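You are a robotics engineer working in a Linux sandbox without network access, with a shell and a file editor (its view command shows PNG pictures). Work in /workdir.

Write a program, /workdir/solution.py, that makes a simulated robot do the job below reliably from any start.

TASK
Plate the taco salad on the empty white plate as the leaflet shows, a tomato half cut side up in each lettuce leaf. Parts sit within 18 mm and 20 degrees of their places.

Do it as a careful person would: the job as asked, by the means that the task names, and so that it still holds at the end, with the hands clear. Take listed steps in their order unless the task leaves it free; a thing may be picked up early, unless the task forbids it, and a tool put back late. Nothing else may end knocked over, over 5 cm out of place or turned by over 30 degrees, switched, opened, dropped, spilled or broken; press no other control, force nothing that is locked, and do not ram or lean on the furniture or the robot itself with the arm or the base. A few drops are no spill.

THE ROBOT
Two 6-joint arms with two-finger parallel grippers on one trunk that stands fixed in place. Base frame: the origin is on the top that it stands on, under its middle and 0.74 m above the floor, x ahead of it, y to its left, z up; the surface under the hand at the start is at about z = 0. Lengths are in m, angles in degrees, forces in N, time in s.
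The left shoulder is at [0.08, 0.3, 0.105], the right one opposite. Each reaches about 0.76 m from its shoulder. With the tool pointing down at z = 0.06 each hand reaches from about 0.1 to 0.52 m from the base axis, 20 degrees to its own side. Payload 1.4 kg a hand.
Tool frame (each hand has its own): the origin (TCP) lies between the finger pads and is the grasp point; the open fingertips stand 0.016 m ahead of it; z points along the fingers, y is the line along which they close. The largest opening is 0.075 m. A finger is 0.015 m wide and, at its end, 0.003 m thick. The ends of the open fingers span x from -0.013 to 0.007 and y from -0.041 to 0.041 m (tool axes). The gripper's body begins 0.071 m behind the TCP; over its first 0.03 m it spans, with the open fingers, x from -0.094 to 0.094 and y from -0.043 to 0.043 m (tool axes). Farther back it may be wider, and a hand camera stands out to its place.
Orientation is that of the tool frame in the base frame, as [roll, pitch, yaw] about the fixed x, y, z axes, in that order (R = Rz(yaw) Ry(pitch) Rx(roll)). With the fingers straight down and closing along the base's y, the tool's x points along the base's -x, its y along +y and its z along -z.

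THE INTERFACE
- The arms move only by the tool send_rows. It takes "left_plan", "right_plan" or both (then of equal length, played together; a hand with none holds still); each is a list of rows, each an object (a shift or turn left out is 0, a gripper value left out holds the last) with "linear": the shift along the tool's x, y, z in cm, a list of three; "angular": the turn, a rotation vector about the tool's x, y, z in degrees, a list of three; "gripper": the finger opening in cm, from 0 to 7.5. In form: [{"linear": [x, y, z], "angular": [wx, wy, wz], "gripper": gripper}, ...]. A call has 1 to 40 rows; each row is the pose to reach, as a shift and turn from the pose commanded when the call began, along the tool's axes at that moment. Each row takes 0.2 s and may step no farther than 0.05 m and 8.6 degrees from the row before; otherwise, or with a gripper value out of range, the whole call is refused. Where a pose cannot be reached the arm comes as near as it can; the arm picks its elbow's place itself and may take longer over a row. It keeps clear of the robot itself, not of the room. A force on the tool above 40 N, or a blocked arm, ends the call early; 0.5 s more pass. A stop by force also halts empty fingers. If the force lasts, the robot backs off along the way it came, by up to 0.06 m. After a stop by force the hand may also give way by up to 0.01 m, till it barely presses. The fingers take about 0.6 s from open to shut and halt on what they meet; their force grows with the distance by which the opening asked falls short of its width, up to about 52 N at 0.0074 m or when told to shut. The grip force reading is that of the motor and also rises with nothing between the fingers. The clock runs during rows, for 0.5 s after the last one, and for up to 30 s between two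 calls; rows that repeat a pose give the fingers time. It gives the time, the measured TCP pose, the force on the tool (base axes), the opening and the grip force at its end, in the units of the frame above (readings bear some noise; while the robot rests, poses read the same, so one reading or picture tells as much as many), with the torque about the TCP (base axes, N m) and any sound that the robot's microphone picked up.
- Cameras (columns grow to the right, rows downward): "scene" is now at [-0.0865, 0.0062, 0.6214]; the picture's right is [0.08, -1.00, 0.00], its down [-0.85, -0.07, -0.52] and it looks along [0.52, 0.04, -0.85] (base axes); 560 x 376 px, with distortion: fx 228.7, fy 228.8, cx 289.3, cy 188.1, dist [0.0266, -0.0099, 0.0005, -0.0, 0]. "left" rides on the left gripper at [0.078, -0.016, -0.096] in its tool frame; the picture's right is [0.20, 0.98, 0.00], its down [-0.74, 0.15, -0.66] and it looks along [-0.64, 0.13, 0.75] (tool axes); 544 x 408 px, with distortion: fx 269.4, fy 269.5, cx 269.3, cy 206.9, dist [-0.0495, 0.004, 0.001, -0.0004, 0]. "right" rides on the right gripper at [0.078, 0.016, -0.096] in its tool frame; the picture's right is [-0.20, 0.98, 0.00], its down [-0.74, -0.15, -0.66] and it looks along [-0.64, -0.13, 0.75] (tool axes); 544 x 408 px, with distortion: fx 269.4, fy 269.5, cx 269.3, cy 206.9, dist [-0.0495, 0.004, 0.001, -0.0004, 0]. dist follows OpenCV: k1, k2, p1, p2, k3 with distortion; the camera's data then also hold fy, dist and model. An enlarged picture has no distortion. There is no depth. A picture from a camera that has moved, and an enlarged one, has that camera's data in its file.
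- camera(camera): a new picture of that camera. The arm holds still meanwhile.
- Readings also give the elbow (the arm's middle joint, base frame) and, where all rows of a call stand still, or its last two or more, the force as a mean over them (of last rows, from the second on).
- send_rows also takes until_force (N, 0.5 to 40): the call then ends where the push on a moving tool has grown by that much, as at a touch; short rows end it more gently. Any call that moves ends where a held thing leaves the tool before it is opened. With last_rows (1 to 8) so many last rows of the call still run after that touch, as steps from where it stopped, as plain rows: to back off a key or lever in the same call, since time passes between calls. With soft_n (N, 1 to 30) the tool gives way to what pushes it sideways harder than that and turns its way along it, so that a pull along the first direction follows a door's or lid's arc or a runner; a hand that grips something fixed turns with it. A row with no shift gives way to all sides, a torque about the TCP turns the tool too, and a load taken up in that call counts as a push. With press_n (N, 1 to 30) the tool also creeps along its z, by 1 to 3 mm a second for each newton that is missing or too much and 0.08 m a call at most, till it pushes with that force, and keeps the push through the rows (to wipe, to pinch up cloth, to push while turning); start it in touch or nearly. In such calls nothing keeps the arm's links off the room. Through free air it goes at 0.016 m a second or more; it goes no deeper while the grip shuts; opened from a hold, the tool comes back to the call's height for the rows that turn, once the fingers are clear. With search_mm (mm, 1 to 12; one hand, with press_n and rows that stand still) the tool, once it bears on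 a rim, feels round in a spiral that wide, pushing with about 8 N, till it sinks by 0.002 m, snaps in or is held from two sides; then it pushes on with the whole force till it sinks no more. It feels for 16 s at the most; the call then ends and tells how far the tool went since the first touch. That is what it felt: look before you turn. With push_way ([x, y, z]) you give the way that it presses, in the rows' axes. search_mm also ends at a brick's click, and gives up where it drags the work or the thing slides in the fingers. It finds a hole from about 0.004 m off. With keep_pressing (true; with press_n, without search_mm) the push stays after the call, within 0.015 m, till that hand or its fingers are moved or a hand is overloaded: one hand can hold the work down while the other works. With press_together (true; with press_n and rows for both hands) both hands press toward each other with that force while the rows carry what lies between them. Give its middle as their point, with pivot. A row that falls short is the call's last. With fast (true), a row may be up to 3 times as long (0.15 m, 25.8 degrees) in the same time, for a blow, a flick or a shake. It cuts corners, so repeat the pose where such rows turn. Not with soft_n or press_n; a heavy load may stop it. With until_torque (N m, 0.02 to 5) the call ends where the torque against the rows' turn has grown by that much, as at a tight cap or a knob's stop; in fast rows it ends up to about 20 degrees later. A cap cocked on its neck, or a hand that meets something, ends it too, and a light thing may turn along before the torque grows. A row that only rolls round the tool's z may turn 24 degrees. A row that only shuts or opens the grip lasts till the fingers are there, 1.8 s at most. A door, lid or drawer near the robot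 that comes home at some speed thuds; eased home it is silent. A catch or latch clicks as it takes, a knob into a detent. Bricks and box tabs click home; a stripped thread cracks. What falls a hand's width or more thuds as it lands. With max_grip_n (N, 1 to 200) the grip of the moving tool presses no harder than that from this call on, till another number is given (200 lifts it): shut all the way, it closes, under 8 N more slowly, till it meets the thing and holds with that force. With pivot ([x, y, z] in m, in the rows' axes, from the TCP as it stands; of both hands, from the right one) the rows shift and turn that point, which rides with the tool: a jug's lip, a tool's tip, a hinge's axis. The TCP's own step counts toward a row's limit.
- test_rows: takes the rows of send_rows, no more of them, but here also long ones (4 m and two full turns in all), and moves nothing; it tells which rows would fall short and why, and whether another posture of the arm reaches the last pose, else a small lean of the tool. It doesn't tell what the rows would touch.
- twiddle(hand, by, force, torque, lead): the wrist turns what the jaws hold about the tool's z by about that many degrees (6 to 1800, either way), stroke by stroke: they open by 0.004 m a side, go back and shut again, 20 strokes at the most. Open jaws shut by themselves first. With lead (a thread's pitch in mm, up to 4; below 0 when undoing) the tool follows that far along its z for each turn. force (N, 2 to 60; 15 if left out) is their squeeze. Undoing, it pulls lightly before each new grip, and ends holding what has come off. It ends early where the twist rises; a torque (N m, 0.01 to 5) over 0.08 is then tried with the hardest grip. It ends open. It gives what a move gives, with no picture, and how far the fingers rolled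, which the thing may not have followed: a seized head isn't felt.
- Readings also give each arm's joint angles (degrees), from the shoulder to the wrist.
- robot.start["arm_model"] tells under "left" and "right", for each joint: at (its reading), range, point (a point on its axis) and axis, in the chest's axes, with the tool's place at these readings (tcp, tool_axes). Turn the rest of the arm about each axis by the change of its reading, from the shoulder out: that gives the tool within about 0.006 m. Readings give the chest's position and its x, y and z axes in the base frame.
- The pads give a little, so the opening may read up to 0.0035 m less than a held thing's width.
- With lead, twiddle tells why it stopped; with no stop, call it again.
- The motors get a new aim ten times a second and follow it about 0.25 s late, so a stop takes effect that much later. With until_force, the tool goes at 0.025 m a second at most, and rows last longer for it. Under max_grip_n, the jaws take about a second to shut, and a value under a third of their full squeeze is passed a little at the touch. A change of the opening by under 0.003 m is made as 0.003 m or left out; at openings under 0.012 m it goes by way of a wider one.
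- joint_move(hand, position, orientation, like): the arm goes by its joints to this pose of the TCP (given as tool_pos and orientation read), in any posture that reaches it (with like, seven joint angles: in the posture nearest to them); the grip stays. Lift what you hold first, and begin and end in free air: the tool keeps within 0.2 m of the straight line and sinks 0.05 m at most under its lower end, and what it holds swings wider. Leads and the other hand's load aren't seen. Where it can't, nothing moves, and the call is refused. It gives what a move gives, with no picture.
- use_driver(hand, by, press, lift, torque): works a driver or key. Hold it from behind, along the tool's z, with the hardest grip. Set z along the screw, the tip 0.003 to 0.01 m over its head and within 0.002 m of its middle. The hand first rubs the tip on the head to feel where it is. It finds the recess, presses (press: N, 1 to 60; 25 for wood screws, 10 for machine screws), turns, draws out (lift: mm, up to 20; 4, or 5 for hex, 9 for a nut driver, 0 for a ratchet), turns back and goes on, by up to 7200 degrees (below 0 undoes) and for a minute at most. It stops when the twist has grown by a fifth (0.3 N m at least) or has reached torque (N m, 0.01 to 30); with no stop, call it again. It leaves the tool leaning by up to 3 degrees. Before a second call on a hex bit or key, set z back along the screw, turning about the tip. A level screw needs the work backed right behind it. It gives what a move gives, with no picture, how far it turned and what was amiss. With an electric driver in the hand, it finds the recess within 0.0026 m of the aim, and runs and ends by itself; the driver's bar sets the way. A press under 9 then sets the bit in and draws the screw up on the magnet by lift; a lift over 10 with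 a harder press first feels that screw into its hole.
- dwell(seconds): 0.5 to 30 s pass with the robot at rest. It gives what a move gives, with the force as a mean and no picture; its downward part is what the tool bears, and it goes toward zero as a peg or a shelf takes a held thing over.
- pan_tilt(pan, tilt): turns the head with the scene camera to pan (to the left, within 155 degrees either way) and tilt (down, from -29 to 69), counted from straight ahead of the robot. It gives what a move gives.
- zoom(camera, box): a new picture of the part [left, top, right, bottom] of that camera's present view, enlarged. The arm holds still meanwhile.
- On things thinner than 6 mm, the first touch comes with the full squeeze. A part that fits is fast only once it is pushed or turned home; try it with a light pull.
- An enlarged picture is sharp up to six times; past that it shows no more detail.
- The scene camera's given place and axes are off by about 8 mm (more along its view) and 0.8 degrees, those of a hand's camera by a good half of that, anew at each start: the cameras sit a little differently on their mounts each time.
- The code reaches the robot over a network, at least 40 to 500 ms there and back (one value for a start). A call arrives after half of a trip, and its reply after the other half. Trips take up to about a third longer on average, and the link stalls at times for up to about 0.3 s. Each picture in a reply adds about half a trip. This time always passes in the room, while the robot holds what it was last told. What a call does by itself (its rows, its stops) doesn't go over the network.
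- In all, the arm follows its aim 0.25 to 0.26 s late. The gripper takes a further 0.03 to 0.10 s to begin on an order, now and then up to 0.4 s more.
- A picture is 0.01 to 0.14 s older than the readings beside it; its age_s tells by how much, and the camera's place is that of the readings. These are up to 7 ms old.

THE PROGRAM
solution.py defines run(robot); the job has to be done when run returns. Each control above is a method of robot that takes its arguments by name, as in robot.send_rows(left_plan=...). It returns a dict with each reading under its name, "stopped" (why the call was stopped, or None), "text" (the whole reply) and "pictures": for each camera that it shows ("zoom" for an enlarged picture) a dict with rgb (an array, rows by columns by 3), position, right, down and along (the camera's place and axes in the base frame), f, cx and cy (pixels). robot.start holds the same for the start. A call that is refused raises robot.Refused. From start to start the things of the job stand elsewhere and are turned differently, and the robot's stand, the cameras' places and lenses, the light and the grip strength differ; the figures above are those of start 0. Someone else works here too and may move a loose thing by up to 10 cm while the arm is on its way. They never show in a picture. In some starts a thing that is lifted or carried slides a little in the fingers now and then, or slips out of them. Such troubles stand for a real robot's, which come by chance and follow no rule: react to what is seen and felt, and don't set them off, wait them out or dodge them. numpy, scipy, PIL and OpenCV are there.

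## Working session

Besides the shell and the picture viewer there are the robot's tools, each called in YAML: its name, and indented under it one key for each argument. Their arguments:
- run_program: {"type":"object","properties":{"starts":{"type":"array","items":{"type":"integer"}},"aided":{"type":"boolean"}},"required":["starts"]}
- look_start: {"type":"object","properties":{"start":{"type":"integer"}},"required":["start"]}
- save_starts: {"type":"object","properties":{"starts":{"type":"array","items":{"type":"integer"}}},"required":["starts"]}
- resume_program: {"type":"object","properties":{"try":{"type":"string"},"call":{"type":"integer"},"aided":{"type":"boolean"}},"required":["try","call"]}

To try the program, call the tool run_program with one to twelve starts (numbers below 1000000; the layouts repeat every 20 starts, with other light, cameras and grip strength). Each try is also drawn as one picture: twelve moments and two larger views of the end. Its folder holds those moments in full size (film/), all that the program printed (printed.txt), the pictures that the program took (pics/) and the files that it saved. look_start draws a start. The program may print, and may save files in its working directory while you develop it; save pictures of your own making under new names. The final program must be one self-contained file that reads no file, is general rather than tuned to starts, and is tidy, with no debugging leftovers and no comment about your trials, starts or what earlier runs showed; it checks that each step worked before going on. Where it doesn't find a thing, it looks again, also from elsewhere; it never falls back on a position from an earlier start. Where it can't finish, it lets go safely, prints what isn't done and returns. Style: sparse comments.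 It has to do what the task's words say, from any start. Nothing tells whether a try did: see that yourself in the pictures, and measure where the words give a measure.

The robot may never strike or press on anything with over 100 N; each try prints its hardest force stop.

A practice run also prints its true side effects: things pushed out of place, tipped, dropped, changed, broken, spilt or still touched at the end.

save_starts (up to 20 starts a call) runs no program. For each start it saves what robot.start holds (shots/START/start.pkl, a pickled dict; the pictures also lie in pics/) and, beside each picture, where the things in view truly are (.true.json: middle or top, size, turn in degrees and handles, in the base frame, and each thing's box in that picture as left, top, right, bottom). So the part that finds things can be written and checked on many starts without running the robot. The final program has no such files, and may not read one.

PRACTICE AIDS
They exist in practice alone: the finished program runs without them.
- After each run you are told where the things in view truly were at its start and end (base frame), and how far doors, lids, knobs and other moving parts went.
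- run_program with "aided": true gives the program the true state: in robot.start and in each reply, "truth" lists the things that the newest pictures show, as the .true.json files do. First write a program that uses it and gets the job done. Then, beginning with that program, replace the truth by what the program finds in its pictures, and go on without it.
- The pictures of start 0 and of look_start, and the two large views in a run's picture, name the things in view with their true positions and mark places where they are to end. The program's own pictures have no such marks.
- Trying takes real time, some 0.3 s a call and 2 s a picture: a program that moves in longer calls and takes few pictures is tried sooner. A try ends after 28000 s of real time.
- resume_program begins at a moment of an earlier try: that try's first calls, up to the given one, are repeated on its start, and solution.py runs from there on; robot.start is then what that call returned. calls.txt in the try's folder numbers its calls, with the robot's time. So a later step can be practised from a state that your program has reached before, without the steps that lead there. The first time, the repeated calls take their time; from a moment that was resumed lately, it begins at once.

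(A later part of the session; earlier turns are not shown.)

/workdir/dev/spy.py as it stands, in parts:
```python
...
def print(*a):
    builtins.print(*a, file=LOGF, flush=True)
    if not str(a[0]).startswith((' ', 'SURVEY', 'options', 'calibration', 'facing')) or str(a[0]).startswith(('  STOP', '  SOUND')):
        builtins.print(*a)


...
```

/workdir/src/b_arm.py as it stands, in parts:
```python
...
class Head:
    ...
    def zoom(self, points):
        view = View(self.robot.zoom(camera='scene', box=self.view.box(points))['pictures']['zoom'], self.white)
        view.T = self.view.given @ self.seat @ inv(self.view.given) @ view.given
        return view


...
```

resume_program:
  try: "012_start1"
  call: 147
  aided: true

```text
start 1: the program ran to its end; ended at 303 s after 50 calls; force stops 0; side effects: taco tomato2 broken; picture: runs/021_start1/film.png
truly, at the start (base frame, m): serving plate middle [0.36, 0.0, 0.012], turned -90.0 degrees; filled tortilla bowl middle [0.417, 0.368, 0.034], turned -163.0 degrees; salsa pot middle [0.209, 0.302, 0.02], turned -145.0 degrees; sour cream pot middle [0.304, 0.259, 0.022], turned 75.0 degrees; lettuce leaf middle [0.2, -0.22, 0.014], turned -49.0 degrees; vine tomato half middle [0.459, -0.405, 0.015], turned 155.0 degrees; lettuce leaf middle [0.35, -0.24, 0.018], turned -91.0 degrees; vine tomato half middle [0.398, -0.381, 0.015], turned -166.0 degrees; lettuce leaf middle [0.487, -0.32, 0.015], turned -81.0 degrees; vine tomato half middle [0.365, -0.325, 0.015], turned -90.0 degrees; lime wedge middle [0.311, -0.355, 0.019], turned -90.0 degrees; lime wedge middle [0.256, -0.355, 0.019], turned -84.0 degrees; prep board middle [0.349, 0.278, 0.004], turned -88.0 degrees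; prep board middle [0.35, -0.295, 0.004], turned -90.0 degrees; checked tea towel middle [0.367, 0.535, 0.024], its own corners [[0.404, 0.484, 0.001], [0.246, 0.552, 0.001], [0.293, 0.468, 0.001], [0.553, 0.599, 0.001]], 17% lying open; plating leaflet middle [0.629, -0.004, 0.133], turned -92.0 degrees
truly, at the end (base frame, m): serving plate middle [0.36, 0.0, 0.012], turned -90.0 degrees; filled tortilla bowl middle [0.357, -0.002, 0.033], turned -87.0 degrees; salsa pot middle [0.209, 0.302, 0.02], turned -145.0 degrees; sour cream pot middle [0.304, 0.259, 0.022], turned 75.0 degrees; lettuce leaf middle [0.388, 0.091, 0.017], turned -23.0 degrees; vine tomato half middle [0.459, -0.405, 0.015], turned 155.0 degrees; lettuce leaf middle [0.399, -0.084, 0.017], turned -157.0 degrees; vine tomato half middle [0.398, -0.381, 0.015], turned -166.0 degrees; lettuce leaf middle [0.451, 0.006, 0.017], turned -88.0 degrees; vine tomato half middle [0.365, -0.325, 0.015], turned -89.0 degrees; lime wedge middle [0.311, -0.356, 0.019], turned -90.0 degrees; lime wedge middle [0.256, -0.356, 0.019], turned -84.0 degrees; prep board middle [0.349, -0.296, 0.004], turned -89.0 degrees; checked tea towel middle [0.367, 0.535, 0.024], its own corners [[0.404, 0.484, 0.001], [0.246, 0.552, 0.001], [0.293, 0.468, 0.001], [0.553, 0.599, 0.001]], 17% lying open; plating leaflet middle [0.629, -0.004, 0.133], turned -92.0 degrees
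right 54.0
31.5 31.8/0.2 31.8/0.0 31.8/0.0
30.3 30.0/0.2 30.0/0.5 30.0/0.3
29.1 29.4/1.8 27.8/6.2 29.2/1.9
27.9 27.6/8.0 28.4/3.7 27.6/0.2
26.7 26.4/0.1 26.4/0.0 26.4/0.0
25.5 25.4/0.1 25.4/0.1 25.4/0.1
24.3 24.6/0.2 24.6/0.0 24.6/0.1
23.1 23.6/0.2 23.6/0.0 23.6/0.1
```

resume_program:
  try: "012_start1"
  call: 210
  aided: true

```text
start 1: the program ran to its end; ended at 412 s after 50 calls; force stops 0; side effects: none; picture: runs/022_start1/film.png
truly, at the start (base frame, m): serving plate middle [0.36, 0.0, 0.012], turned -90.0 degrees; filled tortilla bowl middle [0.417, 0.368, 0.034], turned -163.0 degrees; salsa pot middle [0.209, 0.302, 0.02], turned -145.0 degrees; sour cream pot middle [0.304, 0.259, 0.022], turned 75.0 degrees; lettuce leaf middle [0.2, -0.22, 0.014], turned -49.0 degrees; vine tomato half middle [0.459, -0.405, 0.015], turned 155.0 degrees; lettuce leaf middle [0.35, -0.24, 0.018], turned -91.0 degrees; vine tomato half middle [0.398, -0.381, 0.015], turned -166.0 degrees; lettuce leaf middle [0.487, -0.32, 0.015], turned -81.0 degrees; vine tomato half middle [0.365, -0.325, 0.015], turned -90.0 degrees; lime wedge middle [0.311, -0.355, 0.019], turned -90.0 degrees; lime wedge middle [0.256, -0.355, 0.019], turned -84.0 degrees; prep board middle [0.349, 0.278, 0.004], turned -88.0 degrees; prep board middle [0.35, -0.295, 0.004], turned -90.0 degrees; checked tea towel middle [0.367, 0.535, 0.024], its own corners [[0.404, 0.484, 0.001], [0.246, 0.552, 0.001], [0.293, 0.468, 0.001], [0.553, 0.599, 0.001]], 17% lying open; plating leaflet middle [0.629, -0.004, 0.133], turned -92.0 degrees
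truly, at the end (base frame, m): serving plate middle [0.36, 0.0, 0.012], turned -90.0 degrees; filled tortilla bowl middle [0.356, -0.002, 0.033], turned -90.0 degrees; salsa pot middle [0.205, 0.302, 0.019], turned -146.0 degrees; sour cream pot middle [0.3, 0.259, 0.022], turned 75.0 degrees; lettuce leaf middle [0.388, 0.091, 0.017], turned -23.0 degrees; vine tomato half middle [0.391, 0.093, 0.017], turned 162.0 degrees; lettuce leaf middle [0.401, -0.084, 0.017], turned -157.0 degrees; vine tomato half middle [0.453, 0.005, 0.017], turned -156.0 degrees; lettuce leaf middle [0.451, 0.006, 0.017], turned -88.0 degrees; vine tomato half middle [0.402, -0.087, 0.017], turned 61.0 degrees; lime wedge middle [0.311, -0.356, 0.019], turned -90.0 degrees; lime wedge middle [0.256, -0.356, 0.019], turned -84.0 degrees; prep board middle [0.349, 0.278, 0.004], turned -88.0 degrees; checked tea towel middle [0.367, 0.535, 0.024], its own corners [[0.404, 0.484, 0.001], [0.246, 0.552, 0.001], [0.293, 0.468, 0.001], [0.553, 0.599, 0.001]], 17% lying open; plating leaflet middle [0.629, -0.004, 0.133], turned -92.0 degrees; prep board middle [0.349, -0.296, 0.004], turned -89.0 degrees
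left 66.19999999999999
46.5 46.2/0.1 46.2/0.0 46.2/0.3
45.3 45.2/0.0 45.2/0.0 45.2/0.1
44.1 44.4/0.9 44.4/0.4 44.4/0.0
42.9 44.0/8.7 44.2/6.0 44.2/6.8
41.7 43.8/15.8 43.8/15.8 43.8/15.6
40.5 43.8/20.9 43.8/24.4 43.8/23.8
39.3 43.6/30.2 43.6/30.5 43.6/30.0
38.1 43.6/30.6 43.6/32.5 43.6/31.5
```

resume_program:
  try: "012_start1"
  call: 250
  aided: true

```text
start 1: the program ran to its end; ended at 473 s after 50 calls; force stops 0; side effects: none; picture: runs/023_start1/film.png
truly, at the start (base frame, m): serving plate middle [0.36, 0.0, 0.012], turned -90.0 degrees; filled tortilla bowl middle [0.417, 0.368, 0.034], turned -163.0 degrees; salsa pot middle [0.209, 0.302, 0.02], turned -145.0 degrees; sour cream pot middle [0.304, 0.259, 0.022], turned 75.0 degrees; lettuce leaf middle [0.2, -0.22, 0.014], turned -49.0 degrees; vine tomato half middle [0.459, -0.405, 0.015], turned 155.0 degrees; lettuce leaf middle [0.35, -0.24, 0.018], turned -91.0 degrees; vine tomato half middle [0.398, -0.381, 0.015], turned -166.0 degrees; lettuce leaf middle [0.487, -0.32, 0.015], turned -81.0 degrees; vine tomato half middle [0.365, -0.325, 0.015], turned -90.0 degrees; lime wedge middle [0.311, -0.355, 0.019], turned -90.0 degrees; lime wedge middle [0.256, -0.355, 0.019], turned -84.0 degrees; prep board middle [0.349, 0.278, 0.004], turned -88.0 degrees; prep board middle [0.35, -0.295, 0.004], turned -90.0 degrees; checked tea towel middle [0.367, 0.535, 0.024], its own corners [[0.404, 0.484, 0.001], [0.246, 0.552, 0.001], [0.293, 0.468, 0.001], [0.553, 0.599, 0.001]], 17% lying open; plating leaflet middle [0.629, -0.004, 0.133], turned -92.0 degrees
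truly, at the end (base frame, m): serving plate middle [0.36, 0.0, 0.012], turned -90.0 degrees; filled tortilla bowl middle [0.358, -0.001, 0.033], turned -91.0 degrees; salsa pot middle [0.276, 0.032, 0.021], turned 104.0 degrees; sour cream pot middle [0.275, -0.04, 0.021], turned -155.0 degrees; lettuce leaf middle [0.388, 0.091, 0.017], turned -23.0 degrees; vine tomato half middle [0.391, 0.093, 0.017], turned 162.0 degrees; lettuce leaf middle [0.401, -0.084, 0.017], turned -157.0 degrees; vine tomato half middle [0.453, 0.005, 0.017], turned -156.0 degrees; lettuce leaf middle [0.451, 0.006, 0.017], turned -88.0 degrees; vine tomato half middle [0.402, -0.087, 0.017], turned 61.0 degrees; lime wedge middle [0.311, -0.356, 0.019], turned -89.0 degrees; lime wedge middle [0.256, -0.356, 0.019], turned -84.0 degrees; prep board middle [0.349, -0.296, 0.004], turned -89.0 degrees; checked tea towel middle [0.367, 0.535, 0.024], its own corners [[0.404, 0.484, 0.001], [0.246, 0.552, 0.001], [0.293, 0.468, 0.001], [0.553, 0.599, 0.001]], 17% lying open
right 63.0
46.5 47.0/0.1 47.0/0.1 47.0/0.0
45.3 45.0/0.1 45.0/0.1 45.0/0.0
44.1 44.0/0.1 44.0/0.1 44.0/0.1
42.9 43.0/0.0 43.0/0.1 43.0/0.1
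41.7 42.0/0.5 42.0/0.9 42.0/0.7
40.5 40.8/4.8 40.0/8.6 40.8/4.5
39.3 40.2/7.6 40.4/6.1 40.4/5.9
38.1 39.6/11.9 39.6/10.9 39.6/11.2
```

```bash
cat > /workdir/solution.py <<'E'
def run(robot):
    s = robot.start
    side = min(('left', 'right'), key=lambda k: s[k + '_tool_pos'][2])
    def g(mm, **k):
        return robot.send_rows(**{side + '_plan': [{'gripper': max(mm, 0) / 10}]}, **k)
    def show(r): return f"{r[side + '_gripper_width']*1e3:.1f}/{r[side + '_grasp_force']}"
    out = []
    for rep in range(25):
        g(42); r = g(0, max_grip_n=2); out.append(show(r))
        if r[side + '_gripper_width'] < 0.024: break
    print(' '.join(out))
    g(54)
    r = robot.zoom(camera=side, box=[150, 100, 400, 350])
E
```

```text
(no output)
```

resume_program:
  try: "012_start1"
  call: 147
  aided: true

```text
start 1: the program ran to its end; ended at 322 s after 52 calls; force stops 0; side effects: none; picture: runs/024_start1/film.png
truly, at the start (base frame, m): serving plate middle [0.36, 0.0, 0.012], turned -90.0 degrees; filled tortilla bowl middle [0.417, 0.368, 0.034], turned -163.0 degrees; salsa pot middle [0.209, 0.302, 0.02], turned -145.0 degrees; sour cream pot middle [0.304, 0.259, 0.022], turned 75.0 degrees; lettuce leaf middle [0.2, -0.22, 0.014], turned -49.0 degrees; vine tomato half middle [0.459, -0.405, 0.015], turned 155.0 degrees; lettuce leaf middle [0.35, -0.24, 0.018], turned -91.0 degrees; vine tomato half middle [0.398, -0.381, 0.015], turned -166.0 degrees; lettuce leaf middle [0.487, -0.32, 0.015], turned -81.0 degrees; vine tomato half middle [0.365, -0.325, 0.015], turned -90.0 degrees; lime wedge middle [0.311, -0.355, 0.019], turned -90.0 degrees; lime wedge middle [0.256, -0.355, 0.019], turned -84.0 degrees; prep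 board middle [0.349, 0.278, 0.004], turned -88.0 degrees; prep board middle [0.35, -0.295, 0.004], turned -90.0 degrees; checked tea towel middle [0.367, 0.535, 0.024], its own corners [[0.404, 0.484, 0.001], [0.246, 0.552, 0.001], [0.293, 0.468, 0.001], [0.553, 0.599, 0.001]], 17% lying open; plating leaflet middle [0.629, -0.004, 0.133], turned -92.0 degrees
truly, at the end (base frame, m): serving plate middle [0.36, 0.0, 0.012], turned -90.0 degrees; filled tortilla bowl middle [0.357, -0.002, 0.033], turned -87.0 degrees; salsa pot middle [0.209, 0.302, 0.02], turned -145.0 degrees; sour cream pot middle [0.304, 0.259, 0.022], turned 75.0 degrees; lettuce leaf middle [0.388, 0.091, 0.017], turned -23.0 degrees; vine tomato half middle [0.459, -0.405, 0.015], turned 155.0 degrees; lettuce leaf middle [0.399, -0.084, 0.017], turned -157.0 degrees; vine tomato half middle [0.398, -0.381, 0.015], turned -166.0 degrees; lettuce leaf middle [0.451, 0.006, 0.017], turned -88.0 degrees; vine tomato half middle [0.365, -0.325, 0.015], turned -87.0 degrees; lime wedge middle [0.311, -0.356, 0.019], turned -90.0 degrees; lime wedge middle [0.256, -0.356, 0.019], turned -84.0 degrees; prep board middle [0.349, -0.296, 0.004], turned -89.0 degrees; checked tea towel middle [0.367, 0.535, 0.024], its own corners [[0.404, 0.484, 0.001], [0.246, 0.552, 0.001], [0.293, 0.468, 0.001], [0.553, 0.599, 0.001]], 17% lying open; plating leaflet middle [0.629, -0.004, 0.133], turned -92.0 degrees
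29.2/1.9 28.2/5.9 28.4/4.5 29.6/1.2 27.6/9.8 28.2/4.6 27.0/20.2 27.4/5.2 27.4/5.7 27.4/5.2 27.4/4.9 27.4/5.5 27.2/5.3 27.2/5.9 27.2/4.9 27.2/6.0 27.2/5.0 27.8/3.2 27.2/6.0 27.6/3.7 27.2/5.5 27.2/5.6 27.2/4.9 27.2/5.9 27.2/5.7
```

```bash
cat > /workdir/solution.py <<'E'
def run(robot):
    s = robot.start
    side = min(('left', 'right'), key=lambda k: s[k + '_tool_pos'][2])
    def g(mm, **k):
        return robot.send_rows(**{side + '_plan': [{'gripper': max(mm, 0) / 10}]}, **k)
    def show(r): return f"{r[side + '_gripper_width']*1e3:.1f}/{r[side + '_grasp_force']}"
    g(42, max_grip_n=200)
    for mm in (29.6, 29.1, 28.6, 28.1, 27.6, 27.1):
        out = []
        for rep in range(14):
            g(mm + 3.6); r = g(mm); out.append(show(r))
        print(mm, ' '.join(out))
    g(54)
    r = robot.zoom(camera=side, box=[150, 100, 400, 350])
E
```

```text
(no output)
```

resume_program:
  try: "012_start1"
  call: 147
  aided: true

```text
start 1: the program ran to its end; ended at 434 s after 171 calls; force stops 0; side effects: taco tomato2 broken; picture: runs/025_start1/film.png
truly, at the start (base frame, m): serving plate middle [0.36, 0.0, 0.012], turned -90.0 degrees; filled tortilla bowl middle [0.417, 0.368, 0.034], turned -163.0 degrees; salsa pot middle [0.209, 0.302, 0.02], turned -145.0 degrees; sour cream pot middle [0.304, 0.259, 0.022], turned 75.0 degrees; lettuce leaf middle [0.2, -0.22, 0.014], turned -49.0 degrees; vine tomato half middle [0.459, -0.405, 0.015], turned 155.0 degrees; lettuce leaf middle [0.35, -0.24, 0.018], turned -91.0 degrees; vine tomato half middle [0.398, -0.381, 0.015], turned -166.0 degrees; lettuce leaf middle [0.487, -0.32, 0.015], turned -81.0 degrees; vine tomato half middle [0.365, -0.325, 0.015], turned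 -90.0 degrees; lime wedge middle [0.311, -0.355, 0.019], turned -90.0 degrees; lime wedge middle [0.256, -0.355, 0.019], turned -84.0 degrees; prep board middle [0.349, 0.278, 0.004], turned -88.0 degrees; prep board middle [0.35, -0.295, 0.004], turned -90.0 degrees; checked tea towel middle [0.367, 0.535, 0.024], its own corners [[0.404, 0.484, 0.001], [0.246, 0.552, 0.001], [0.293, 0.468, 0.001], [0.553, 0.599, 0.001]], 17% lying open; plating leaflet middle [0.629, -0.004, 0.133], turned -92.0 degrees
truly, at the end (base frame, m): serving plate middle [0.36, 0.0, 0.012], turned -90.0 degrees; filled tortilla bowl middle [0.357, -0.002, 0.033], turned -87.0 degrees; salsa pot middle [0.209, 0.302, 0.02], turned -145.0 degrees; sour cream pot middle [0.304, 0.259, 0.022], turned 75.0 degrees; lettuce leaf middle [0.388, 0.091, 0.017], turned -23.0 degrees; vine tomato half middle [0.459, -0.405, 0.015], turned 155.0 degrees; lettuce leaf middle [0.399, -0.084, 0.017], turned -157.0 degrees; vine tomato half middle [0.398, -0.381, 0.015], turned -166.0 degrees; lettuce leaf middle [0.451, 0.006, 0.017], turned -88.0 degrees; vine tomato half middle [0.365, -0.325, 0.015], turned -88.0 degrees; lime wedge middle [0.311, -0.356, 0.019], turned -90.0 degrees; lime wedge middle [0.256, -0.356, 0.019], turned -84.0 degrees; prep board middle [0.349, -0.296, 0.004], turned -89.0 degrees; checked tea towel middle [0.367, 0.535, 0.024], its own corners [[0.404, 0.484, 0.001], [0.246, 0.552, 0.001], [0.293, 0.468, 0.001], [0.553, 0.599, 0.001]], 17% lying open; plating leaflet middle [0.629, -0.004, 0.133], turned -92.0 degrees
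29.6 30.0/0.5 30.0/0.4 30.0/0.4 29.4/0.9 29.6/1.2 29.6/0.8 29.8/0.1 29.8/0.8 30.0/0.3 30.0/1.2 30.0/0.4 30.0/0.1 28.0/5.8 28.0/5.0
29.1 29.4/1.0 27.8/6.5 29.2/2.1 29.4/1.6 27.8/6.3 29.2/1.7 29.4/1.6 27.8/6.3 29.2/1.0 29.4/0.6 27.8/6.4 29.2/2.4 29.4/1.3 27.8/6.7
28.6 27.8/6.4 27.6/7.5 29.0/1.8 27.8/6.6 27.6/6.9 28.6/0.1 28.6/0.1 28.6/0.0 28.6/0.0 28.6/0.0 28.6/0.1 28.6/0.0 28.6/0.1 28.6/0.0
28.1 28.6/0.0 28.6/0.2 28.6/0.0 28.6/0.0 28.6/0.2 28.6/0.0 28.6/0.0 28.6/0.1 28.6/0.0 28.6/0.1 28.6/0.1 28.6/0.1 28.6/0.0 28.6/0.1
27.6 27.6/0.0 27.6/0.1 27.6/0.1 27.6/0.0 27.6/0.0 27.6/0.0 27.6/0.1 27.6/0.0 27.6/0.1 27.6/0.0 27.6/0.1 27.6/0.0 27.6/0.2 27.6/0.0
27.1 27.6/0.2 27.6/0.1 27.6/0.1 27.6/0.2 27.6/0.0 27.6/0.0 27.6/0.1 27.6/0.0 27.6/0.1 27.6/0.0 27.6/0.0 27.6/0.1 27.6/0.0 27.6/0.0
```

```bash
mkdir -p /workdir/dev/probes; cat > /workdir/dev/probes/lim.py <<'E'
def run(robot):
    s = robot.start
    side = min(('left', 'right'), key=lambda k: s[k + '_tool_pos'][2])
    def g(mm, **k):
        return robot.send_rows(**{side + '_plan': [{'gripper': max(mm, 0) / 10}]}, **k)
    def show(r): return f"{r[side + '_gripper_width']*1e3:.1f}/{r[side + '_grasp_force']}"
    out, times = [], []
    for rep in range(COUNT):
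        t = g(OPEN + rep % 7 * 0.9)['time']; r = g(0, max_grip_n=LIMIT); out.append(show(r)); times.append(r['time'] - t)
        if r[side + '_gripper_width'] < GONE: break
    print(len(out), ' '.join(out), 'time', min(times), max(times))
    g(OPEN + 6)
E
(echo "COUNT,OPEN,LIMIT,GONE=100,54,1,0.0402"; cat /workdir/dev/probes/lim.py) > /workdir/solution.py
```

```text
(no output)
```

resume_program:
  try: "012_start14"
  call: 148
  aided: true

```text
start 14: the program ran to its end; ended at 439 s after 105 calls; force stops 0; side effects: none; picture: runs/026_start14/film.png
truly, at the start (base frame, m): serving plate middle [0.39, 0.113, 0.012], turned -138.0 degrees; filled tortilla bowl middle [0.66, 0.354, 0.034], turned -158.0 degrees; salsa pot middle [0.406, 0.377, 0.015], turned 48.0 degrees; sour cream pot middle [0.537, 0.289, 0.022], turned -126.0 degrees; lettuce leaf middle [0.169, 0.037, 0.018], turned 164.0 degrees; vine tomato half middle [0.044, -0.144, 0.01], turned -50.0 degrees; lettuce leaf middle [0.194, -0.087, 0.018], turned 135.0 degrees; vine tomato half middle [0.201, -0.277, 0.01], turned -179.0 degrees; lettuce leaf middle [0.296, -0.136, 0.018], turned -23.0 degrees; vine tomato half middle [0.17, -0.134, 0.015], turned -135.0 degrees; lime wedge middle [0.11, -0.117, 0.019], turned -135.0 degrees; lime wedge middle [0.072, -0.078, 0.019], turned -129.0 degrees; prep board middle [0.606, 0.291, 0.004], turned -142.0 degrees; prep board middle [0.18, -0.103, 0.004], turned -135.0 degrees; plating leaflet middle [0.584, -0.093, 0.133], turned -135.0 degrees; checked tea towel middle [0.78, 0.472, 0.024], its own corners [[0.769, 0.411, 0.001], [0.706, 0.57, 0.001], [0.679, 0.478, 0.001], [0.956, 0.386, 0.001]], 17%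 lying open
truly, at the end (base frame, m): serving plate middle [0.359, 0.167, 0.012], turned -138.0 degrees; salsa pot middle [0.406, 0.377, 0.015], turned 48.0 degrees; sour cream pot middle [0.537, 0.289, 0.022], turned -126.0 degrees; vine tomato half middle [0.044, -0.145, 0.009], turned -50.0 degrees; lettuce leaf middle [0.196, -0.091, 0.018], turned 134.0 degrees; vine tomato half middle [0.201, -0.277, 0.01], turned -179.0 degrees; lettuce leaf middle [0.318, 0.079, 0.017], turned -24.0 degrees; vine tomato half middle [0.169, -0.143, 0.015], turned -137.0 degrees; lime wedge middle [0.11, -0.117, 0.019], turned -135.0 degrees; lime wedge middle [0.072, -0.078, 0.019], turned -129.0 degrees; prep board middle [0.18, -0.103, 0.004], turned -135.0 degrees; plating leaflet middle [0.584, -0.093, 0.133], turned -135.0 degrees
52 44.1/2.6 45.2/0.9 43.8/3.3 44.1/2.7 43.5/2.1 42.6/5.8 43.8/2.0 44.1/1.3 42.9/4.3 43.2/2.3 43.8/2.5 43.2/3.1 43.8/1.7 44.1/1.3 44.1/1.0 43.5/2.2 43.2/2.6 42.9/3.3 42.6/3.4 43.2/3.5 44.4/1.1 44.7/0.9 44.7/1.0 43.2/3.0 43.8/2.9 40.9/13.9 42.3/8.1 43.8/0.9 42.3/3.1 42.6/2.7 42.9/1.8 41.8/5.2 42.3/2.6 43.5/0.7 42.0/3.0 41.8/4.1 42.3/2.9 42.6/2.3 41.2/7.6 43.2/0.3 42.6/1.7 41.5/4.2 41.8/2.8 42.3/2.1 40.3/20.3 41.8/2.4 42.3/1.7 40.9/4.3 41.5/2.9 41.8/1.9 40.6/3.5 39.7/7.8 time 1.6000000000000227 2.5
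```

```bash
(echo "COUNT,OPEN,LIMIT,GONE=100,54,2.5,0.0402"; cat /workdir/dev/probes/lim.py) > /workdir/solution.py
```

```text
(no output)
```

resume_program:
  try: "012_start14"
  call: 148
  aided: true

```text
start 14: the program ran to its end; ended at 334 s after 41 calls; force stops 0; side effects: none; picture: runs/027_start14/film.png
truly, at the start (base frame, m): serving plate middle [0.39, 0.113, 0.012], turned -138.0 degrees; filled tortilla bowl middle [0.66, 0.354, 0.034], turned -158.0 degrees; salsa pot middle [0.406, 0.377, 0.015], turned 48.0 degrees; sour cream pot middle [0.537, 0.289, 0.022], turned -126.0 degrees; lettuce leaf middle [0.169, 0.037, 0.018], turned 164.0 degrees; vine tomato half middle [0.044, -0.144, 0.01], turned -50.0 degrees; lettuce leaf middle [0.194, -0.087, 0.018], turned 135.0 degrees; vine tomato half middle [0.201, -0.277, 0.01], turned -179.0 degrees; lettuce leaf middle [0.296, -0.136, 0.018], turned -23.0 degrees; vine tomato half middle [0.17, -0.134, 0.015], turned -135.0 degrees; lime wedge middle [0.11, -0.117, 0.019], turned -135.0 degrees; lime wedge middle [0.072, -0.078, 0.019], turned -129.0 degrees; prep board middle [0.606, 0.291, 0.004], turned -142.0 degrees; prep board middle [0.18, -0.103, 0.004], turned -135.0 degrees; plating leaflet middle [0.584, -0.093, 0.133], turned -135.0 degrees; checked tea towel middle [0.78, 0.472, 0.024], its own corners [[0.769, 0.411, 0.001], [0.706, 0.57, 0.001], [0.679, 0.478, 0.001], [0.956, 0.386, 0.001]], 17% lying open
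truly, at the end (base frame, m): serving plate middle [0.359, 0.167, 0.012], turned -138.0 degrees; salsa pot middle [0.406, 0.377, 0.015], turned 48.0 degrees; sour cream pot middle [0.537, 0.289, 0.022], turned -126.0 degrees; vine tomato half middle [0.044, -0.145, 0.009], turned -50.0 degrees; lettuce leaf middle [0.194, -0.09, 0.018], turned 135.0 degrees; vine tomato half middle [0.201, -0.277, 0.01], turned -179.0 degrees; lettuce leaf middle [0.318, 0.079, 0.017], turned -24.0 degrees; vine tomato half middle [0.169, -0.143, 0.015], turned -137.0 degrees; lime wedge middle [0.11, -0.117, 0.019], turned -135.0 degrees; lime wedge middle [0.072, -0.079, 0.019], turned -129.0 degrees; prep board middle [0.18, -0.103, 0.004], turned -135.0 degrees; plating leaflet middle [0.584, -0.093, 0.133], turned -135.0 degrees
20 44.1/2.6 42.9/4.4 43.8/2.9 44.1/2.6 43.2/4.0 43.2/4.0 43.8/2.7 44.1/2.8 43.2/4.2 43.8/2.7 44.1/2.7 44.4/2.0 43.5/4.5 43.8/2.7 41.8/18.6 43.5/1.3 42.6/9.5 40.6/7.0 42.3/1.9 40.0/8.9 time 1.6999999999999886 2.6000000000000227
```

```bash
(echo "COUNT,OPEN,LIMIT,GONE=30,22,10,0.001"; cat /workdir/dev/probes/lim.py) > /workdir/solution.py
```

```text
(no output)
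```

resume_program:
  try: "012_start14"
  call: 57
  aided: true

```text
start 14: the program ran to its end; ended at 225 s after 61 calls; force stops 0; side effects: taco shell broken; picture: runs/028_start14/film.png
truly, at the start (base frame, m): serving plate middle [0.39, 0.113, 0.012], turned -138.0 degrees; filled tortilla bowl middle [0.66, 0.354, 0.034], turned -158.0 degrees; salsa pot middle [0.406, 0.377, 0.015], turned 48.0 degrees; sour cream pot middle [0.537, 0.289, 0.022], turned -126.0 degrees; lettuce leaf middle [0.169, 0.037, 0.018], turned 164.0 degrees; vine tomato half middle [0.044, -0.144, 0.01], turned -50.0 degrees; lettuce leaf middle [0.194, -0.087, 0.018], turned 135.0 degrees; vine tomato half middle [0.201, -0.277, 0.01], turned -179.0 degrees; lettuce leaf middle [0.296, -0.136, 0.018], turned -23.0 degrees; vine tomato half middle [0.17, -0.134, 0.015], turned -135.0 degrees; lime wedge middle [0.11, -0.117, 0.019], turned -135.0 degrees; lime wedge middle [0.072, -0.078, 0.019], turned -129.0 degrees; prep board middle [0.606, 0.291, 0.004], turned -142.0 degrees; prep board middle [0.18, -0.103, 0.004], turned -135.0 degrees; plating leaflet middle [0.584, -0.093, 0.133], turned -135.0 degrees; checked tea towel middle [0.78, 0.472, 0.024], its own corners [[0.769, 0.411, 0.001], [0.706, 0.57, 0.001], [0.679, 0.478, 0.001], [0.956, 0.386, 0.001]], 17% lying open
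truly, at the end (base frame, m): serving plate middle [0.358, 0.167, 0.012], turned -138.0 degrees; filled tortilla bowl middle [0.667, 0.354, 0.037], turned -157.0 degrees; salsa pot middle [0.406, 0.377, 0.015], turned 48.0 degrees; sour cream pot middle [0.538, 0.289, 0.022], turned -126.0 degrees; lettuce leaf middle [0.169, 0.037, 0.018], turned 164.0 degrees; vine tomato half middle [0.044, -0.144, 0.01], turned -50.0 degrees; lettuce leaf middle [0.194, -0.087, 0.018], turned 135.0 degrees; vine tomato half middle [0.201, -0.277, 0.01], turned -179.0 degrees; lettuce leaf middle [0.296, -0.136, 0.018], turned -23.0 degrees; vine tomato half middle [0.17, -0.134, 0.015], turned -135.0 degrees; lime wedge middle [0.11, -0.117, 0.019], turned -135.0 degrees; lime wedge middle [0.072, -0.078, 0.019], turned -129.0 degrees; prep board middle [0.606, 0.291, 0.004], turned -142.0 degrees; checked tea towel middle [0.78, 0.472, 0.024], its own corners [[0.769, 0.411, 0.001], [0.706, 0.57, 0.001], [0.679, 0.478, 0.001], [0.956, 0.386, 0.001]], 17% lying open; prep board middle [0.18, -0.103, 0.004], turned -135.0 degrees; plating leaflet middle [0.584, -0.093, 0.133], turned -135.0 degrees
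30 4.6/11.3 4.1/12.1 3.8/20.6 3.5/12.0 3.5/12.5 3.5/12.4 3.5/12.0 3.8/8.4 3.5/13.3 3.5/12.0 3.5/9.6 3.5/13.1 3.5/12.9 3.5/10.0 3.2/13.2 3.2/12.3 3.2/12.4 3.2/12.7 3.2/13.4 3.2/12.5 3.5/10.7 3.5/10.9 3.2/13.5 3.2/11.9 3.2/12.5 2.9/12.6 3.2/12.2 2.9/54.4 2.9/18.5 3.2/12.7 time 1.799999999999983 3.0
```

```bash
(echo "COUNT,OPEN,LIMIT,GONE=30,22,6,0.001"; cat /workdir/dev/probes/lim.py) > /workdir/solution.py
```

```text
(no output)
```

resume_program:
  try: "012_start14"
  call: 57
  aided: true

```text
start 14: the program ran to its end; ended at 231 s after 61 calls; force stops 0; side effects: taco shell broken; picture: runs/029_start14/film.png
truly, at the start (base frame, m): serving plate middle [0.39, 0.113, 0.012], turned -138.0 degrees; filled tortilla bowl middle [0.66, 0.354, 0.034], turned -158.0 degrees; salsa pot middle [0.406, 0.377, 0.015], turned 48.0 degrees; sour cream pot middle [0.537, 0.289, 0.022], turned -126.0 degrees; lettuce leaf middle [0.169, 0.037, 0.018], turned 164.0 degrees; vine tomato half middle [0.044, -0.144, 0.01], turned -50.0 degrees; lettuce leaf middle [0.194, -0.087, 0.018], turned 135.0 degrees; vine tomato half middle [0.201, -0.277, 0.01], turned -179.0 degrees; lettuce leaf middle [0.296, -0.136, 0.018], turned -23.0 degrees; vine tomato half middle [0.17, -0.134, 0.015], turned -135.0 degrees; lime wedge middle [0.11, -0.117, 0.019], turned -135.0 degrees; lime wedge middle [0.072, -0.078, 0.019], turned -129.0 degrees; prep board middle [0.606, 0.291, 0.004], turned -142.0 degrees; prep board middle [0.18, -0.103, 0.004], turned -135.0 degrees; plating leaflet middle [0.584, -0.093, 0.133], turned -135.0 degrees; checked tea towel middle [0.78, 0.472, 0.024], its own corners [[0.769, 0.411, 0.001], [0.706, 0.57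, 0.001], [0.679, 0.478, 0.001], [0.956, 0.386, 0.001]], 17% lying open
truly, at the end (base frame, m): serving plate middle [0.358, 0.167, 0.012], turned -138.0 degrees; filled tortilla bowl middle [0.666, 0.356, 0.037], turned -156.0 degrees; salsa pot middle [0.406, 0.377, 0.015], turned 48.0 degrees; sour cream pot middle [0.538, 0.289, 0.022], turned -126.0 degrees; lettuce leaf middle [0.169, 0.037, 0.018], turned 164.0 degrees; vine tomato half middle [0.044, -0.144, 0.01], turned -50.0 degrees; lettuce leaf middle [0.194, -0.087, 0.018], turned 135.0 degrees; vine tomato half middle [0.201, -0.277, 0.01], turned -179.0 degrees; lettuce leaf middle [0.296, -0.136, 0.018], turned -23.0 degrees; vine tomato half middle [0.17, -0.134, 0.015], turned -135.0 degrees; lime wedge middle [0.11, -0.117, 0.019], turned -135.0 degrees; lime wedge middle [0.072, -0.078, 0.019], turned -129.0 degrees; prep board middle [0.606, 0.291, 0.004], turned -142.0 degrees; checked tea towel middle [0.78, 0.472, 0.024], its own corners [[0.769, 0.411, 0.001], [0.706, 0.57, 0.001], [0.679, 0.478, 0.001], [0.956, 0.386, 0.001]], 17% lying open; prep board middle [0.18, -0.103, 0.004], turned -135.0 degrees; plating leaflet middle [0.584, -0.093, 0.133], turned -135.0 degrees
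30 4.9/6.8 4.6/7.0 3.8/7.3 4.1/7.1 3.5/7.4 3.5/8.2 3.5/7.7 3.5/8.2 3.5/8.0 3.2/8.4 3.2/7.2 3.2/8.4 3.2/7.7 3.2/7.8 3.2/8.9 2.9/7.9 3.2/8.1 2.6/54.6 2.9/9.3 2.9/7.7 2.9/8.1 2.9/9.0 2.9/9.1 3.2/8.1 2.9/8.5 2.9/8.8 2.9/8.8 2.9/8.3 2.6/55.5 2.9/8.0 time 2.0999999999999943 3.200000000000017
```

```bash
(echo "COUNT,OPEN,LIMIT,GONE=1,22,200,0.001"; cat /workdir/dev/probes/lim.py) > /workdir/solution.py
```

```text
(no output)
```

resume_program:
  try: "012_start14"
  call: 57
  aided: true

```text
start 14: the program ran to its end; ended at 112 s after 3 calls; force stops 0; side effects: taco shell broken; picture: runs/030_start14/film.png
truly, at the start (base frame, m): serving plate middle [0.39, 0.113, 0.012], turned -138.0 degrees; filled tortilla bowl middle [0.66, 0.354, 0.034], turned -158.0 degrees; salsa pot middle [0.406, 0.377, 0.015], turned 48.0 degrees; sour cream pot middle [0.537, 0.289, 0.022], turned -126.0 degrees; lettuce leaf middle [0.169, 0.037, 0.018], turned 164.0 degrees; vine tomato half middle [0.044, -0.144, 0.01], turned -50.0 degrees; lettuce leaf middle [0.194, -0.087, 0.018], turned 135.0 degrees; vine tomato half middle [0.201, -0.277, 0.01], turned -179.0 degrees; lettuce leaf middle [0.296, -0.136, 0.018], turned -23.0 degrees; vine tomato half middle [0.17, -0.134, 0.015], turned -135.0 degrees; lime wedge middle [0.11, -0.117, 0.019], turned -135.0 degrees; lime wedge middle [0.072, -0.078, 0.019], turned -129.0 degrees; prep board middle [0.606, 0.291, 0.004], turned -142.0 degrees; prep board middle [0.18, -0.103, 0.004], turned -135.0 degrees; plating leaflet middle [0.584, -0.093, 0.133], turned -135.0 degrees; checked tea towel middle [0.78, 0.472, 0.024], its own corners [[0.769, 0.411, 0.001], [0.706, 0.57, 0.001], [0.679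, 0.478, 0.001], [0.956, 0.386, 0.001]], 17% lying open
truly, at the end (base frame, m): serving plate middle [0.358, 0.167, 0.012], turned -138.0 degrees; filled tortilla bowl middle [0.661, 0.353, 0.036], turned -159.0 degrees; salsa pot middle [0.406, 0.377, 0.015], turned 48.0 degrees; sour cream pot middle [0.537, 0.289, 0.022], turned -126.0 degrees; lettuce leaf middle [0.169, 0.037, 0.018], turned 164.0 degrees; vine tomato half middle [0.044, -0.144, 0.01], turned -50.0 degrees; lettuce leaf middle [0.194, -0.087, 0.018], turned 135.0 degrees; vine tomato half middle [0.201, -0.277, 0.01], turned -179.0 degrees; lettuce leaf middle [0.296, -0.136, 0.018], turned -23.0 degrees; vine tomato half middle [0.17, -0.134, 0.015], turned -135.0 degrees; lime wedge middle [0.11, -0.117, 0.019], turned -135.0 degrees; lime wedge middle [0.072, -0.078, 0.019], turned -129.0 degrees; prep board middle [0.606, 0.291, 0.004], turned -142.0 degrees; checked tea towel middle [0.78, 0.472, 0.024], its own corners [[0.769, 0.411, 0.001], [0.706, 0.57, 0.001], [0.679, 0.478, 0.001], [0.956, 0.386, 0.001]], 17% lying open; prep board middle [0.18, -0.103, 0.004], turned -135.0 degrees; plating leaflet middle [0.584, -0.093, 0.133], turned -135.0 degrees
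1 4.1/54.8 time 1.2999999999999972 1.2999999999999972
```

```bash
(echo "COUNT,OPEN,LIMIT,GONE=14,22,6,0.001"; cat /workdir/dev/probes/lim.py) > /workdir/solution.py
```

```text
(no output)
```

resume_program:
  try: "012_start14"
  call: 57
  aided: true

```text
start 14: the program ran to its end; ended at 166 s after 29 calls; force stops 0; side effects: taco shell broken; picture: runs/031_start14/film.png
truly, at the start (base frame, m): serving plate middle [0.39, 0.113, 0.012], turned -138.0 degrees; filled tortilla bowl middle [0.66, 0.354, 0.034], turned -158.0 degrees; salsa pot middle [0.406, 0.377, 0.015], turned 48.0 degrees; sour cream pot middle [0.537, 0.289, 0.022], turned -126.0 degrees; lettuce leaf middle [0.169, 0.037, 0.018], turned 164.0 degrees; vine tomato half middle [0.044, -0.144, 0.01], turned -50.0 degrees; lettuce leaf middle [0.194, -0.087, 0.018], turned 135.0 degrees; vine tomato half middle [0.201, -0.277, 0.01], turned -179.0 degrees; lettuce leaf middle [0.296, -0.136, 0.018], turned -23.0 degrees; vine tomato half middle [0.17, -0.134, 0.015], turned -135.0 degrees; lime wedge middle [0.11, -0.117, 0.019], turned -135.0 degrees; lime wedge middle [0.072, -0.078, 0.019], turned -129.0 degrees; prep board middle [0.606, 0.291, 0.004], turned -142.0 degrees; prep board middle [0.18, -0.103, 0.004], turned -135.0 degrees; plating leaflet middle [0.584, -0.093, 0.133], turned -135.0 degrees; checked tea towel middle [0.78, 0.472, 0.024], its own corners [[0.769, 0.411, 0.001], [0.706, 0.57, 0.001], [0.679, 0.478, 0.001], [0.956, 0.386, 0.001]], 17% lying open
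truly, at the end (base frame, m): serving plate middle [0.358, 0.167, 0.012], turned -138.0 degrees; filled tortilla bowl middle [0.667, 0.355, 0.037], turned -157.0 degrees; salsa pot middle [0.406, 0.377, 0.015], turned 48.0 degrees; sour cream pot middle [0.537, 0.289, 0.022], turned -126.0 degrees; lettuce leaf middle [0.169, 0.037, 0.018], turned 164.0 degrees; vine tomato half middle [0.044, -0.144, 0.01], turned -50.0 degrees; lettuce leaf middle [0.194, -0.087, 0.018], turned 135.0 degrees; vine tomato half middle [0.201, -0.277, 0.01], turned -179.0 degrees; lettuce leaf middle [0.296, -0.136, 0.018], turned -23.0 degrees; vine tomato half middle [0.17, -0.134, 0.015], turned -135.0 degrees; lime wedge middle [0.11, -0.117, 0.019], turned -135.0 degrees; lime wedge middle [0.072, -0.078, 0.019], turned -129.0 degrees; prep board middle [0.606, 0.291, 0.004], turned -142.0 degrees; checked tea towel middle [0.78, 0.472, 0.024], its own corners [[0.769, 0.411, 0.001], [0.706, 0.57, 0.001], [0.679, 0.478, 0.001], [0.956, 0.386, 0.001]], 17% lying open; prep board middle [0.18, -0.103, 0.004], turned -135.0 degrees; plating leaflet middle [0.584, -0.093, 0.133], turned -135.0 degrees
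14 4.9/6.8 4.6/7.0 3.8/7.3 4.1/7.1 3.5/7.4 3.5/8.2 3.5/7.7 3.5/8.2 3.5/8.0 3.2/8.4 3.2/7.2 3.2/8.4 3.2/7.7 3.2/7.8 time 2.5 3.0
```

```bash
cat > /workdir/dev/probes/pos.py <<'E'
def run(robot):
    s = robot.start
    side = min(('left', 'right'), key=lambda k: s[k + '_tool_pos'][2])
    def g(mm, **k):
        return robot.send_rows(**{side + '_plan': [{'gripper': max(mm, 0) / 10}]}, **k)
    def show(r): return f"{r[side + '_gripper_width']*1e3:.1f}/{r[side + '_grasp_force']}"
    g(14, max_grip_n=LIMIT)
    for mm in ASKED:
        out, times = [], []
        for rep in range(COUNT):
            t = g(mm + BACK)['time']; r = g(mm); out.append(show(r)); times.append(r['time'] - t)
        print(mm, ' '.join(out), 'time %.1f %.1f' % (min(times), max(times)))
    g(24)
E
(echo "COUNT,BACK,LIMIT,ASKED=8,4,200,(5.2,4.6,4.0,3.4,2.8,2.2,1.6)"; cat /workdir/dev/probes/pos.py) > /workdir/solution.py
```

```text
(no output)
```

resume_program:
  try: "012_start14"
  call: 57
  aided: true

```text
start 14: the program ran to its end; ended at 275 s after 114 calls; force stops 0; side effects: taco shell broken; picture: runs/032_start14/film.png
truly, at the start (base frame, m): serving plate middle [0.39, 0.113, 0.012], turned -138.0 degrees; filled tortilla bowl middle [0.66, 0.354, 0.034], turned -158.0 degrees; salsa pot middle [0.406, 0.377, 0.015], turned 48.0 degrees; sour cream pot middle [0.537, 0.289, 0.022], turned -126.0 degrees; lettuce leaf middle [0.169, 0.037, 0.018], turned 164.0 degrees; vine tomato half middle [0.044, -0.144, 0.01], turned -50.0 degrees; lettuce leaf middle [0.194, -0.087, 0.018], turned 135.0 degrees; vine tomato half middle [0.201, -0.277, 0.01], turned -179.0 degrees; lettuce leaf middle [0.296, -0.136, 0.018], turned -23.0 degrees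; vine tomato half middle [0.17, -0.134, 0.015], turned -135.0 degrees; lime wedge middle [0.11, -0.117, 0.019], turned -135.0 degrees; lime wedge middle [0.072, -0.078, 0.019], turned -129.0 degrees; prep board middle [0.606, 0.291, 0.004], turned -142.0 degrees; prep board middle [0.18, -0.103, 0.004], turned -135.0 degrees; plating leaflet middle [0.584, -0.093, 0.133], turned -135.0 degrees; checked tea towel middle [0.78, 0.472, 0.024], its own corners [[0.769, 0.411, 0.001], [0.706, 0.57, 0.001], [0.679, 0.478, 0.001], [0.956, 0.386, 0.001]], 17% lying open
truly, at the end (base frame, m): serving plate middle [0.358, 0.167, 0.012], turned -138.0 degrees; filled tortilla bowl middle [0.662, 0.355, 0.037], turned -156.0 degrees; salsa pot middle [0.406, 0.377, 0.015], turned 48.0 degrees; sour cream pot middle [0.538, 0.289, 0.022], turned -126.0 degrees; lettuce leaf middle [0.169, 0.037, 0.018], turned 164.0 degrees; vine tomato half middle [0.044, -0.144, 0.01], turned -50.0 degrees; lettuce leaf middle [0.194, -0.087, 0.018], turned 135.0 degrees; vine tomato half middle [0.201, -0.277, 0.01], turned -179.0 degrees; lettuce leaf middle [0.296, -0.136, 0.018], turned -23.0 degrees; vine tomato half middle [0.17, -0.134, 0.015], turned -135.0 degrees; lime wedge middle [0.11, -0.117, 0.019], turned -135.0 degrees; lime wedge middle [0.072, -0.078, 0.019], turned -129.0 degrees; prep board middle [0.606, 0.291, 0.004], turned -142.0 degrees; checked tea towel middle [0.78, 0.472, 0.024], its own corners [[0.769, 0.411, 0.001], [0.706, 0.57, 0.001], [0.679, 0.478, 0.001], [0.956, 0.386, 0.001]], 17% lying open; prep board middle [0.18, -0.103, 0.004], turned -135.0 degrees; plating leaflet middle [0.584, -0.093, 0.133], turned -135.0 degrees
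5.2 5.5/4.6 5.8/0.1 5.5/3.2 5.2/1.3 5.5/1.5 5.8/0.1 5.5/0.2 5.2/5.2 time 1.3 1.7
4.6 5.2/4.4 4.9/6.3 4.9/6.2 4.9/6.1 4.6/0.3 4.9/5.2 4.9/6.2 4.6/4.1 time 1.3 2.4
4.0 4.3/4.2 4.3/5.8 4.3/6.0 4.6/5.2 4.3/7.2 4.6/5.1 4.3/4.6 4.3/6.1 time 1.3 2.0
3.4 3.8/54.6 4.1/0.1 3.5/54.4 4.3/0.0 3.8/3.4 3.8/4.3 3.8/3.2 3.8/3.7 time 1.3 1.9
2.8 3.8/6.4 3.5/9.5 2.9/55.3 3.5/5.9 3.2/6.6 3.5/4.7 2.6/54.6 3.2/8.4 time 1.2 2.0
2.2 3.5/6.9 2.9/5.4 3.2/9.6 3.2/9.0 3.2/6.8 3.2/6.5 3.2/7.9 3.2/7.1 time 1.2 2.3
1.6 3.2/10.2 3.2/10.2 3.2/13.4 3.2/12.4 3.2/11.2 3.2/10.0 3.2/10.4 3.2/10.5 time 1.3 1.9
```

```bash
(echo "COUNT,BACK,LIMIT,ASKED=8,4,12,(5.2,4.6,4.0,3.4,2.8,2.2,1.6)"; cat /workdir/dev/probes/pos.py) > /workdir/solution.py
```

```text
(no output)
```

resume_program:
  try: "012_start14"
  call: 57
  aided: true

```text
start 14: the program ran to its end; ended at 279 s after 114 calls; force stops 0; side effects: taco shell broken; picture: runs/033_start14/film.png
truly, at the start (base frame, m): serving plate middle [0.39, 0.113, 0.012], turned -138.0 degrees; filled tortilla bowl middle [0.66, 0.354, 0.034], turned -158.0 degrees; salsa pot middle [0.406, 0.377, 0.015], turned 48.0 degrees; sour cream pot middle [0.537, 0.289, 0.022], turned -126.0 degrees; lettuce leaf middle [0.169, 0.037, 0.018], turned 164.0 degrees; vine tomato half middle [0.044, -0.144, 0.01], turned -50.0 degrees; lettuce leaf middle [0.194, -0.087, 0.018], turned 135.0 degrees; vine tomato half middle [0.201, -0.277, 0.01], turned -179.0 degrees; lettuce leaf middle [0.296, -0.136, 0.018], turned -23.0 degrees; vine tomato half middle [0.17, -0.134, 0.015], turned -135.0 degrees; lime wedge middle [0.11, -0.117, 0.019], turned -135.0 degrees; lime wedge middle [0.072, -0.078, 0.019], turned -129.0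 degrees; prep board middle [0.606, 0.291, 0.004], turned -142.0 degrees; prep board middle [0.18, -0.103, 0.004], turned -135.0 degrees; plating leaflet middle [0.584, -0.093, 0.133], turned -135.0 degrees; checked tea towel middle [0.78, 0.472, 0.024], its own corners [[0.769, 0.411, 0.001], [0.706, 0.57, 0.001], [0.679, 0.478, 0.001], [0.956, 0.386, 0.001]], 17% lying open
truly, at the end (base frame, m): serving plate middle [0.358, 0.167, 0.012], turned -138.0 degrees; filled tortilla bowl middle [0.662, 0.354, 0.037], turned -157.0 degrees; salsa pot middle [0.406, 0.377, 0.015], turned 48.0 degrees; sour cream pot middle [0.538, 0.289, 0.022], turned -126.0 degrees; lettuce leaf middle [0.169, 0.037, 0.018], turned 164.0 degrees; vine tomato half middle [0.044, -0.144, 0.01], turned -50.0 degrees; lettuce leaf middle [0.194, -0.087, 0.018], turned 135.0 degrees; vine tomato half middle [0.201, -0.277, 0.01], turned -179.0 degrees; lettuce leaf middle [0.296, -0.136, 0.018], turned -23.0 degrees; vine tomato half middle [0.17, -0.134, 0.015], turned -135.0 degrees; lime wedge middle [0.11, -0.117, 0.019], turned -135.0 degrees; lime wedge middle [0.072, -0.078, 0.019], turned -129.0 degrees; prep board middle [0.606, 0.291, 0.004], turned -142.0 degrees; checked tea towel middle [0.78, 0.472, 0.024], its own corners [[0.769, 0.411, 0.001], [0.706, 0.57, 0.001], [0.679, 0.478, 0.001], [0.956, 0.386, 0.001]], 17% lying open; prep board middle [0.18, -0.103, 0.004], turned -135.0 degrees; plating leaflet middle [0.584, -0.093, 0.133], turned -135.0 degrees
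5.2 4.9/3.4 5.2/5.0 5.2/5.5 5.2/5.4 4.9/5.6 4.9/5.8 4.9/5.8 4.9/5.7 time 1.1 1.6
4.6 4.9/1.1 4.9/3.6 4.9/2.5 5.5/0.1 4.9/1.9 4.9/2.8 4.9/1.8 5.2/1.5 time 1.6 1.9
4.0 4.1/4.8 3.2/54.7 4.6/0.0 4.6/0.1 3.8/3.4 4.9/0.1 4.6/0.1 4.6/0.1 time 1.5 1.8
3.4 3.5/6.4 3.8/6.0 3.8/5.7 3.8/6.3 3.8/4.8 3.5/6.4 3.5/6.3 3.5/5.9 time 1.5 1.6
2.8 2.9/54.6 3.2/7.1 3.8/0.5 3.5/4.0 2.9/28.5 3.2/7.6 3.2/7.9 3.8/0.3 time 1.1 1.7
2.2 3.5/6.1 3.2/8.6 3.2/8.0 3.2/8.4 3.2/8.2 3.2/7.9 3.2/8.1 3.2/7.2 time 1.6 2.0
1.6 3.2/13.5 3.2/12.9 3.2/12.8 3.2/12.4 3.2/12.2 3.2/13.4 3.2/12.2 3.2/12.7 time 1.5 1.8
```

```bash
(echo "COUNT,BACK,LIMIT,ASKED=40,7,200,(1.8,)"; cat /workdir/dev/probes/pos.py) > /workdir/solution.py
```

```text
(no output)
```

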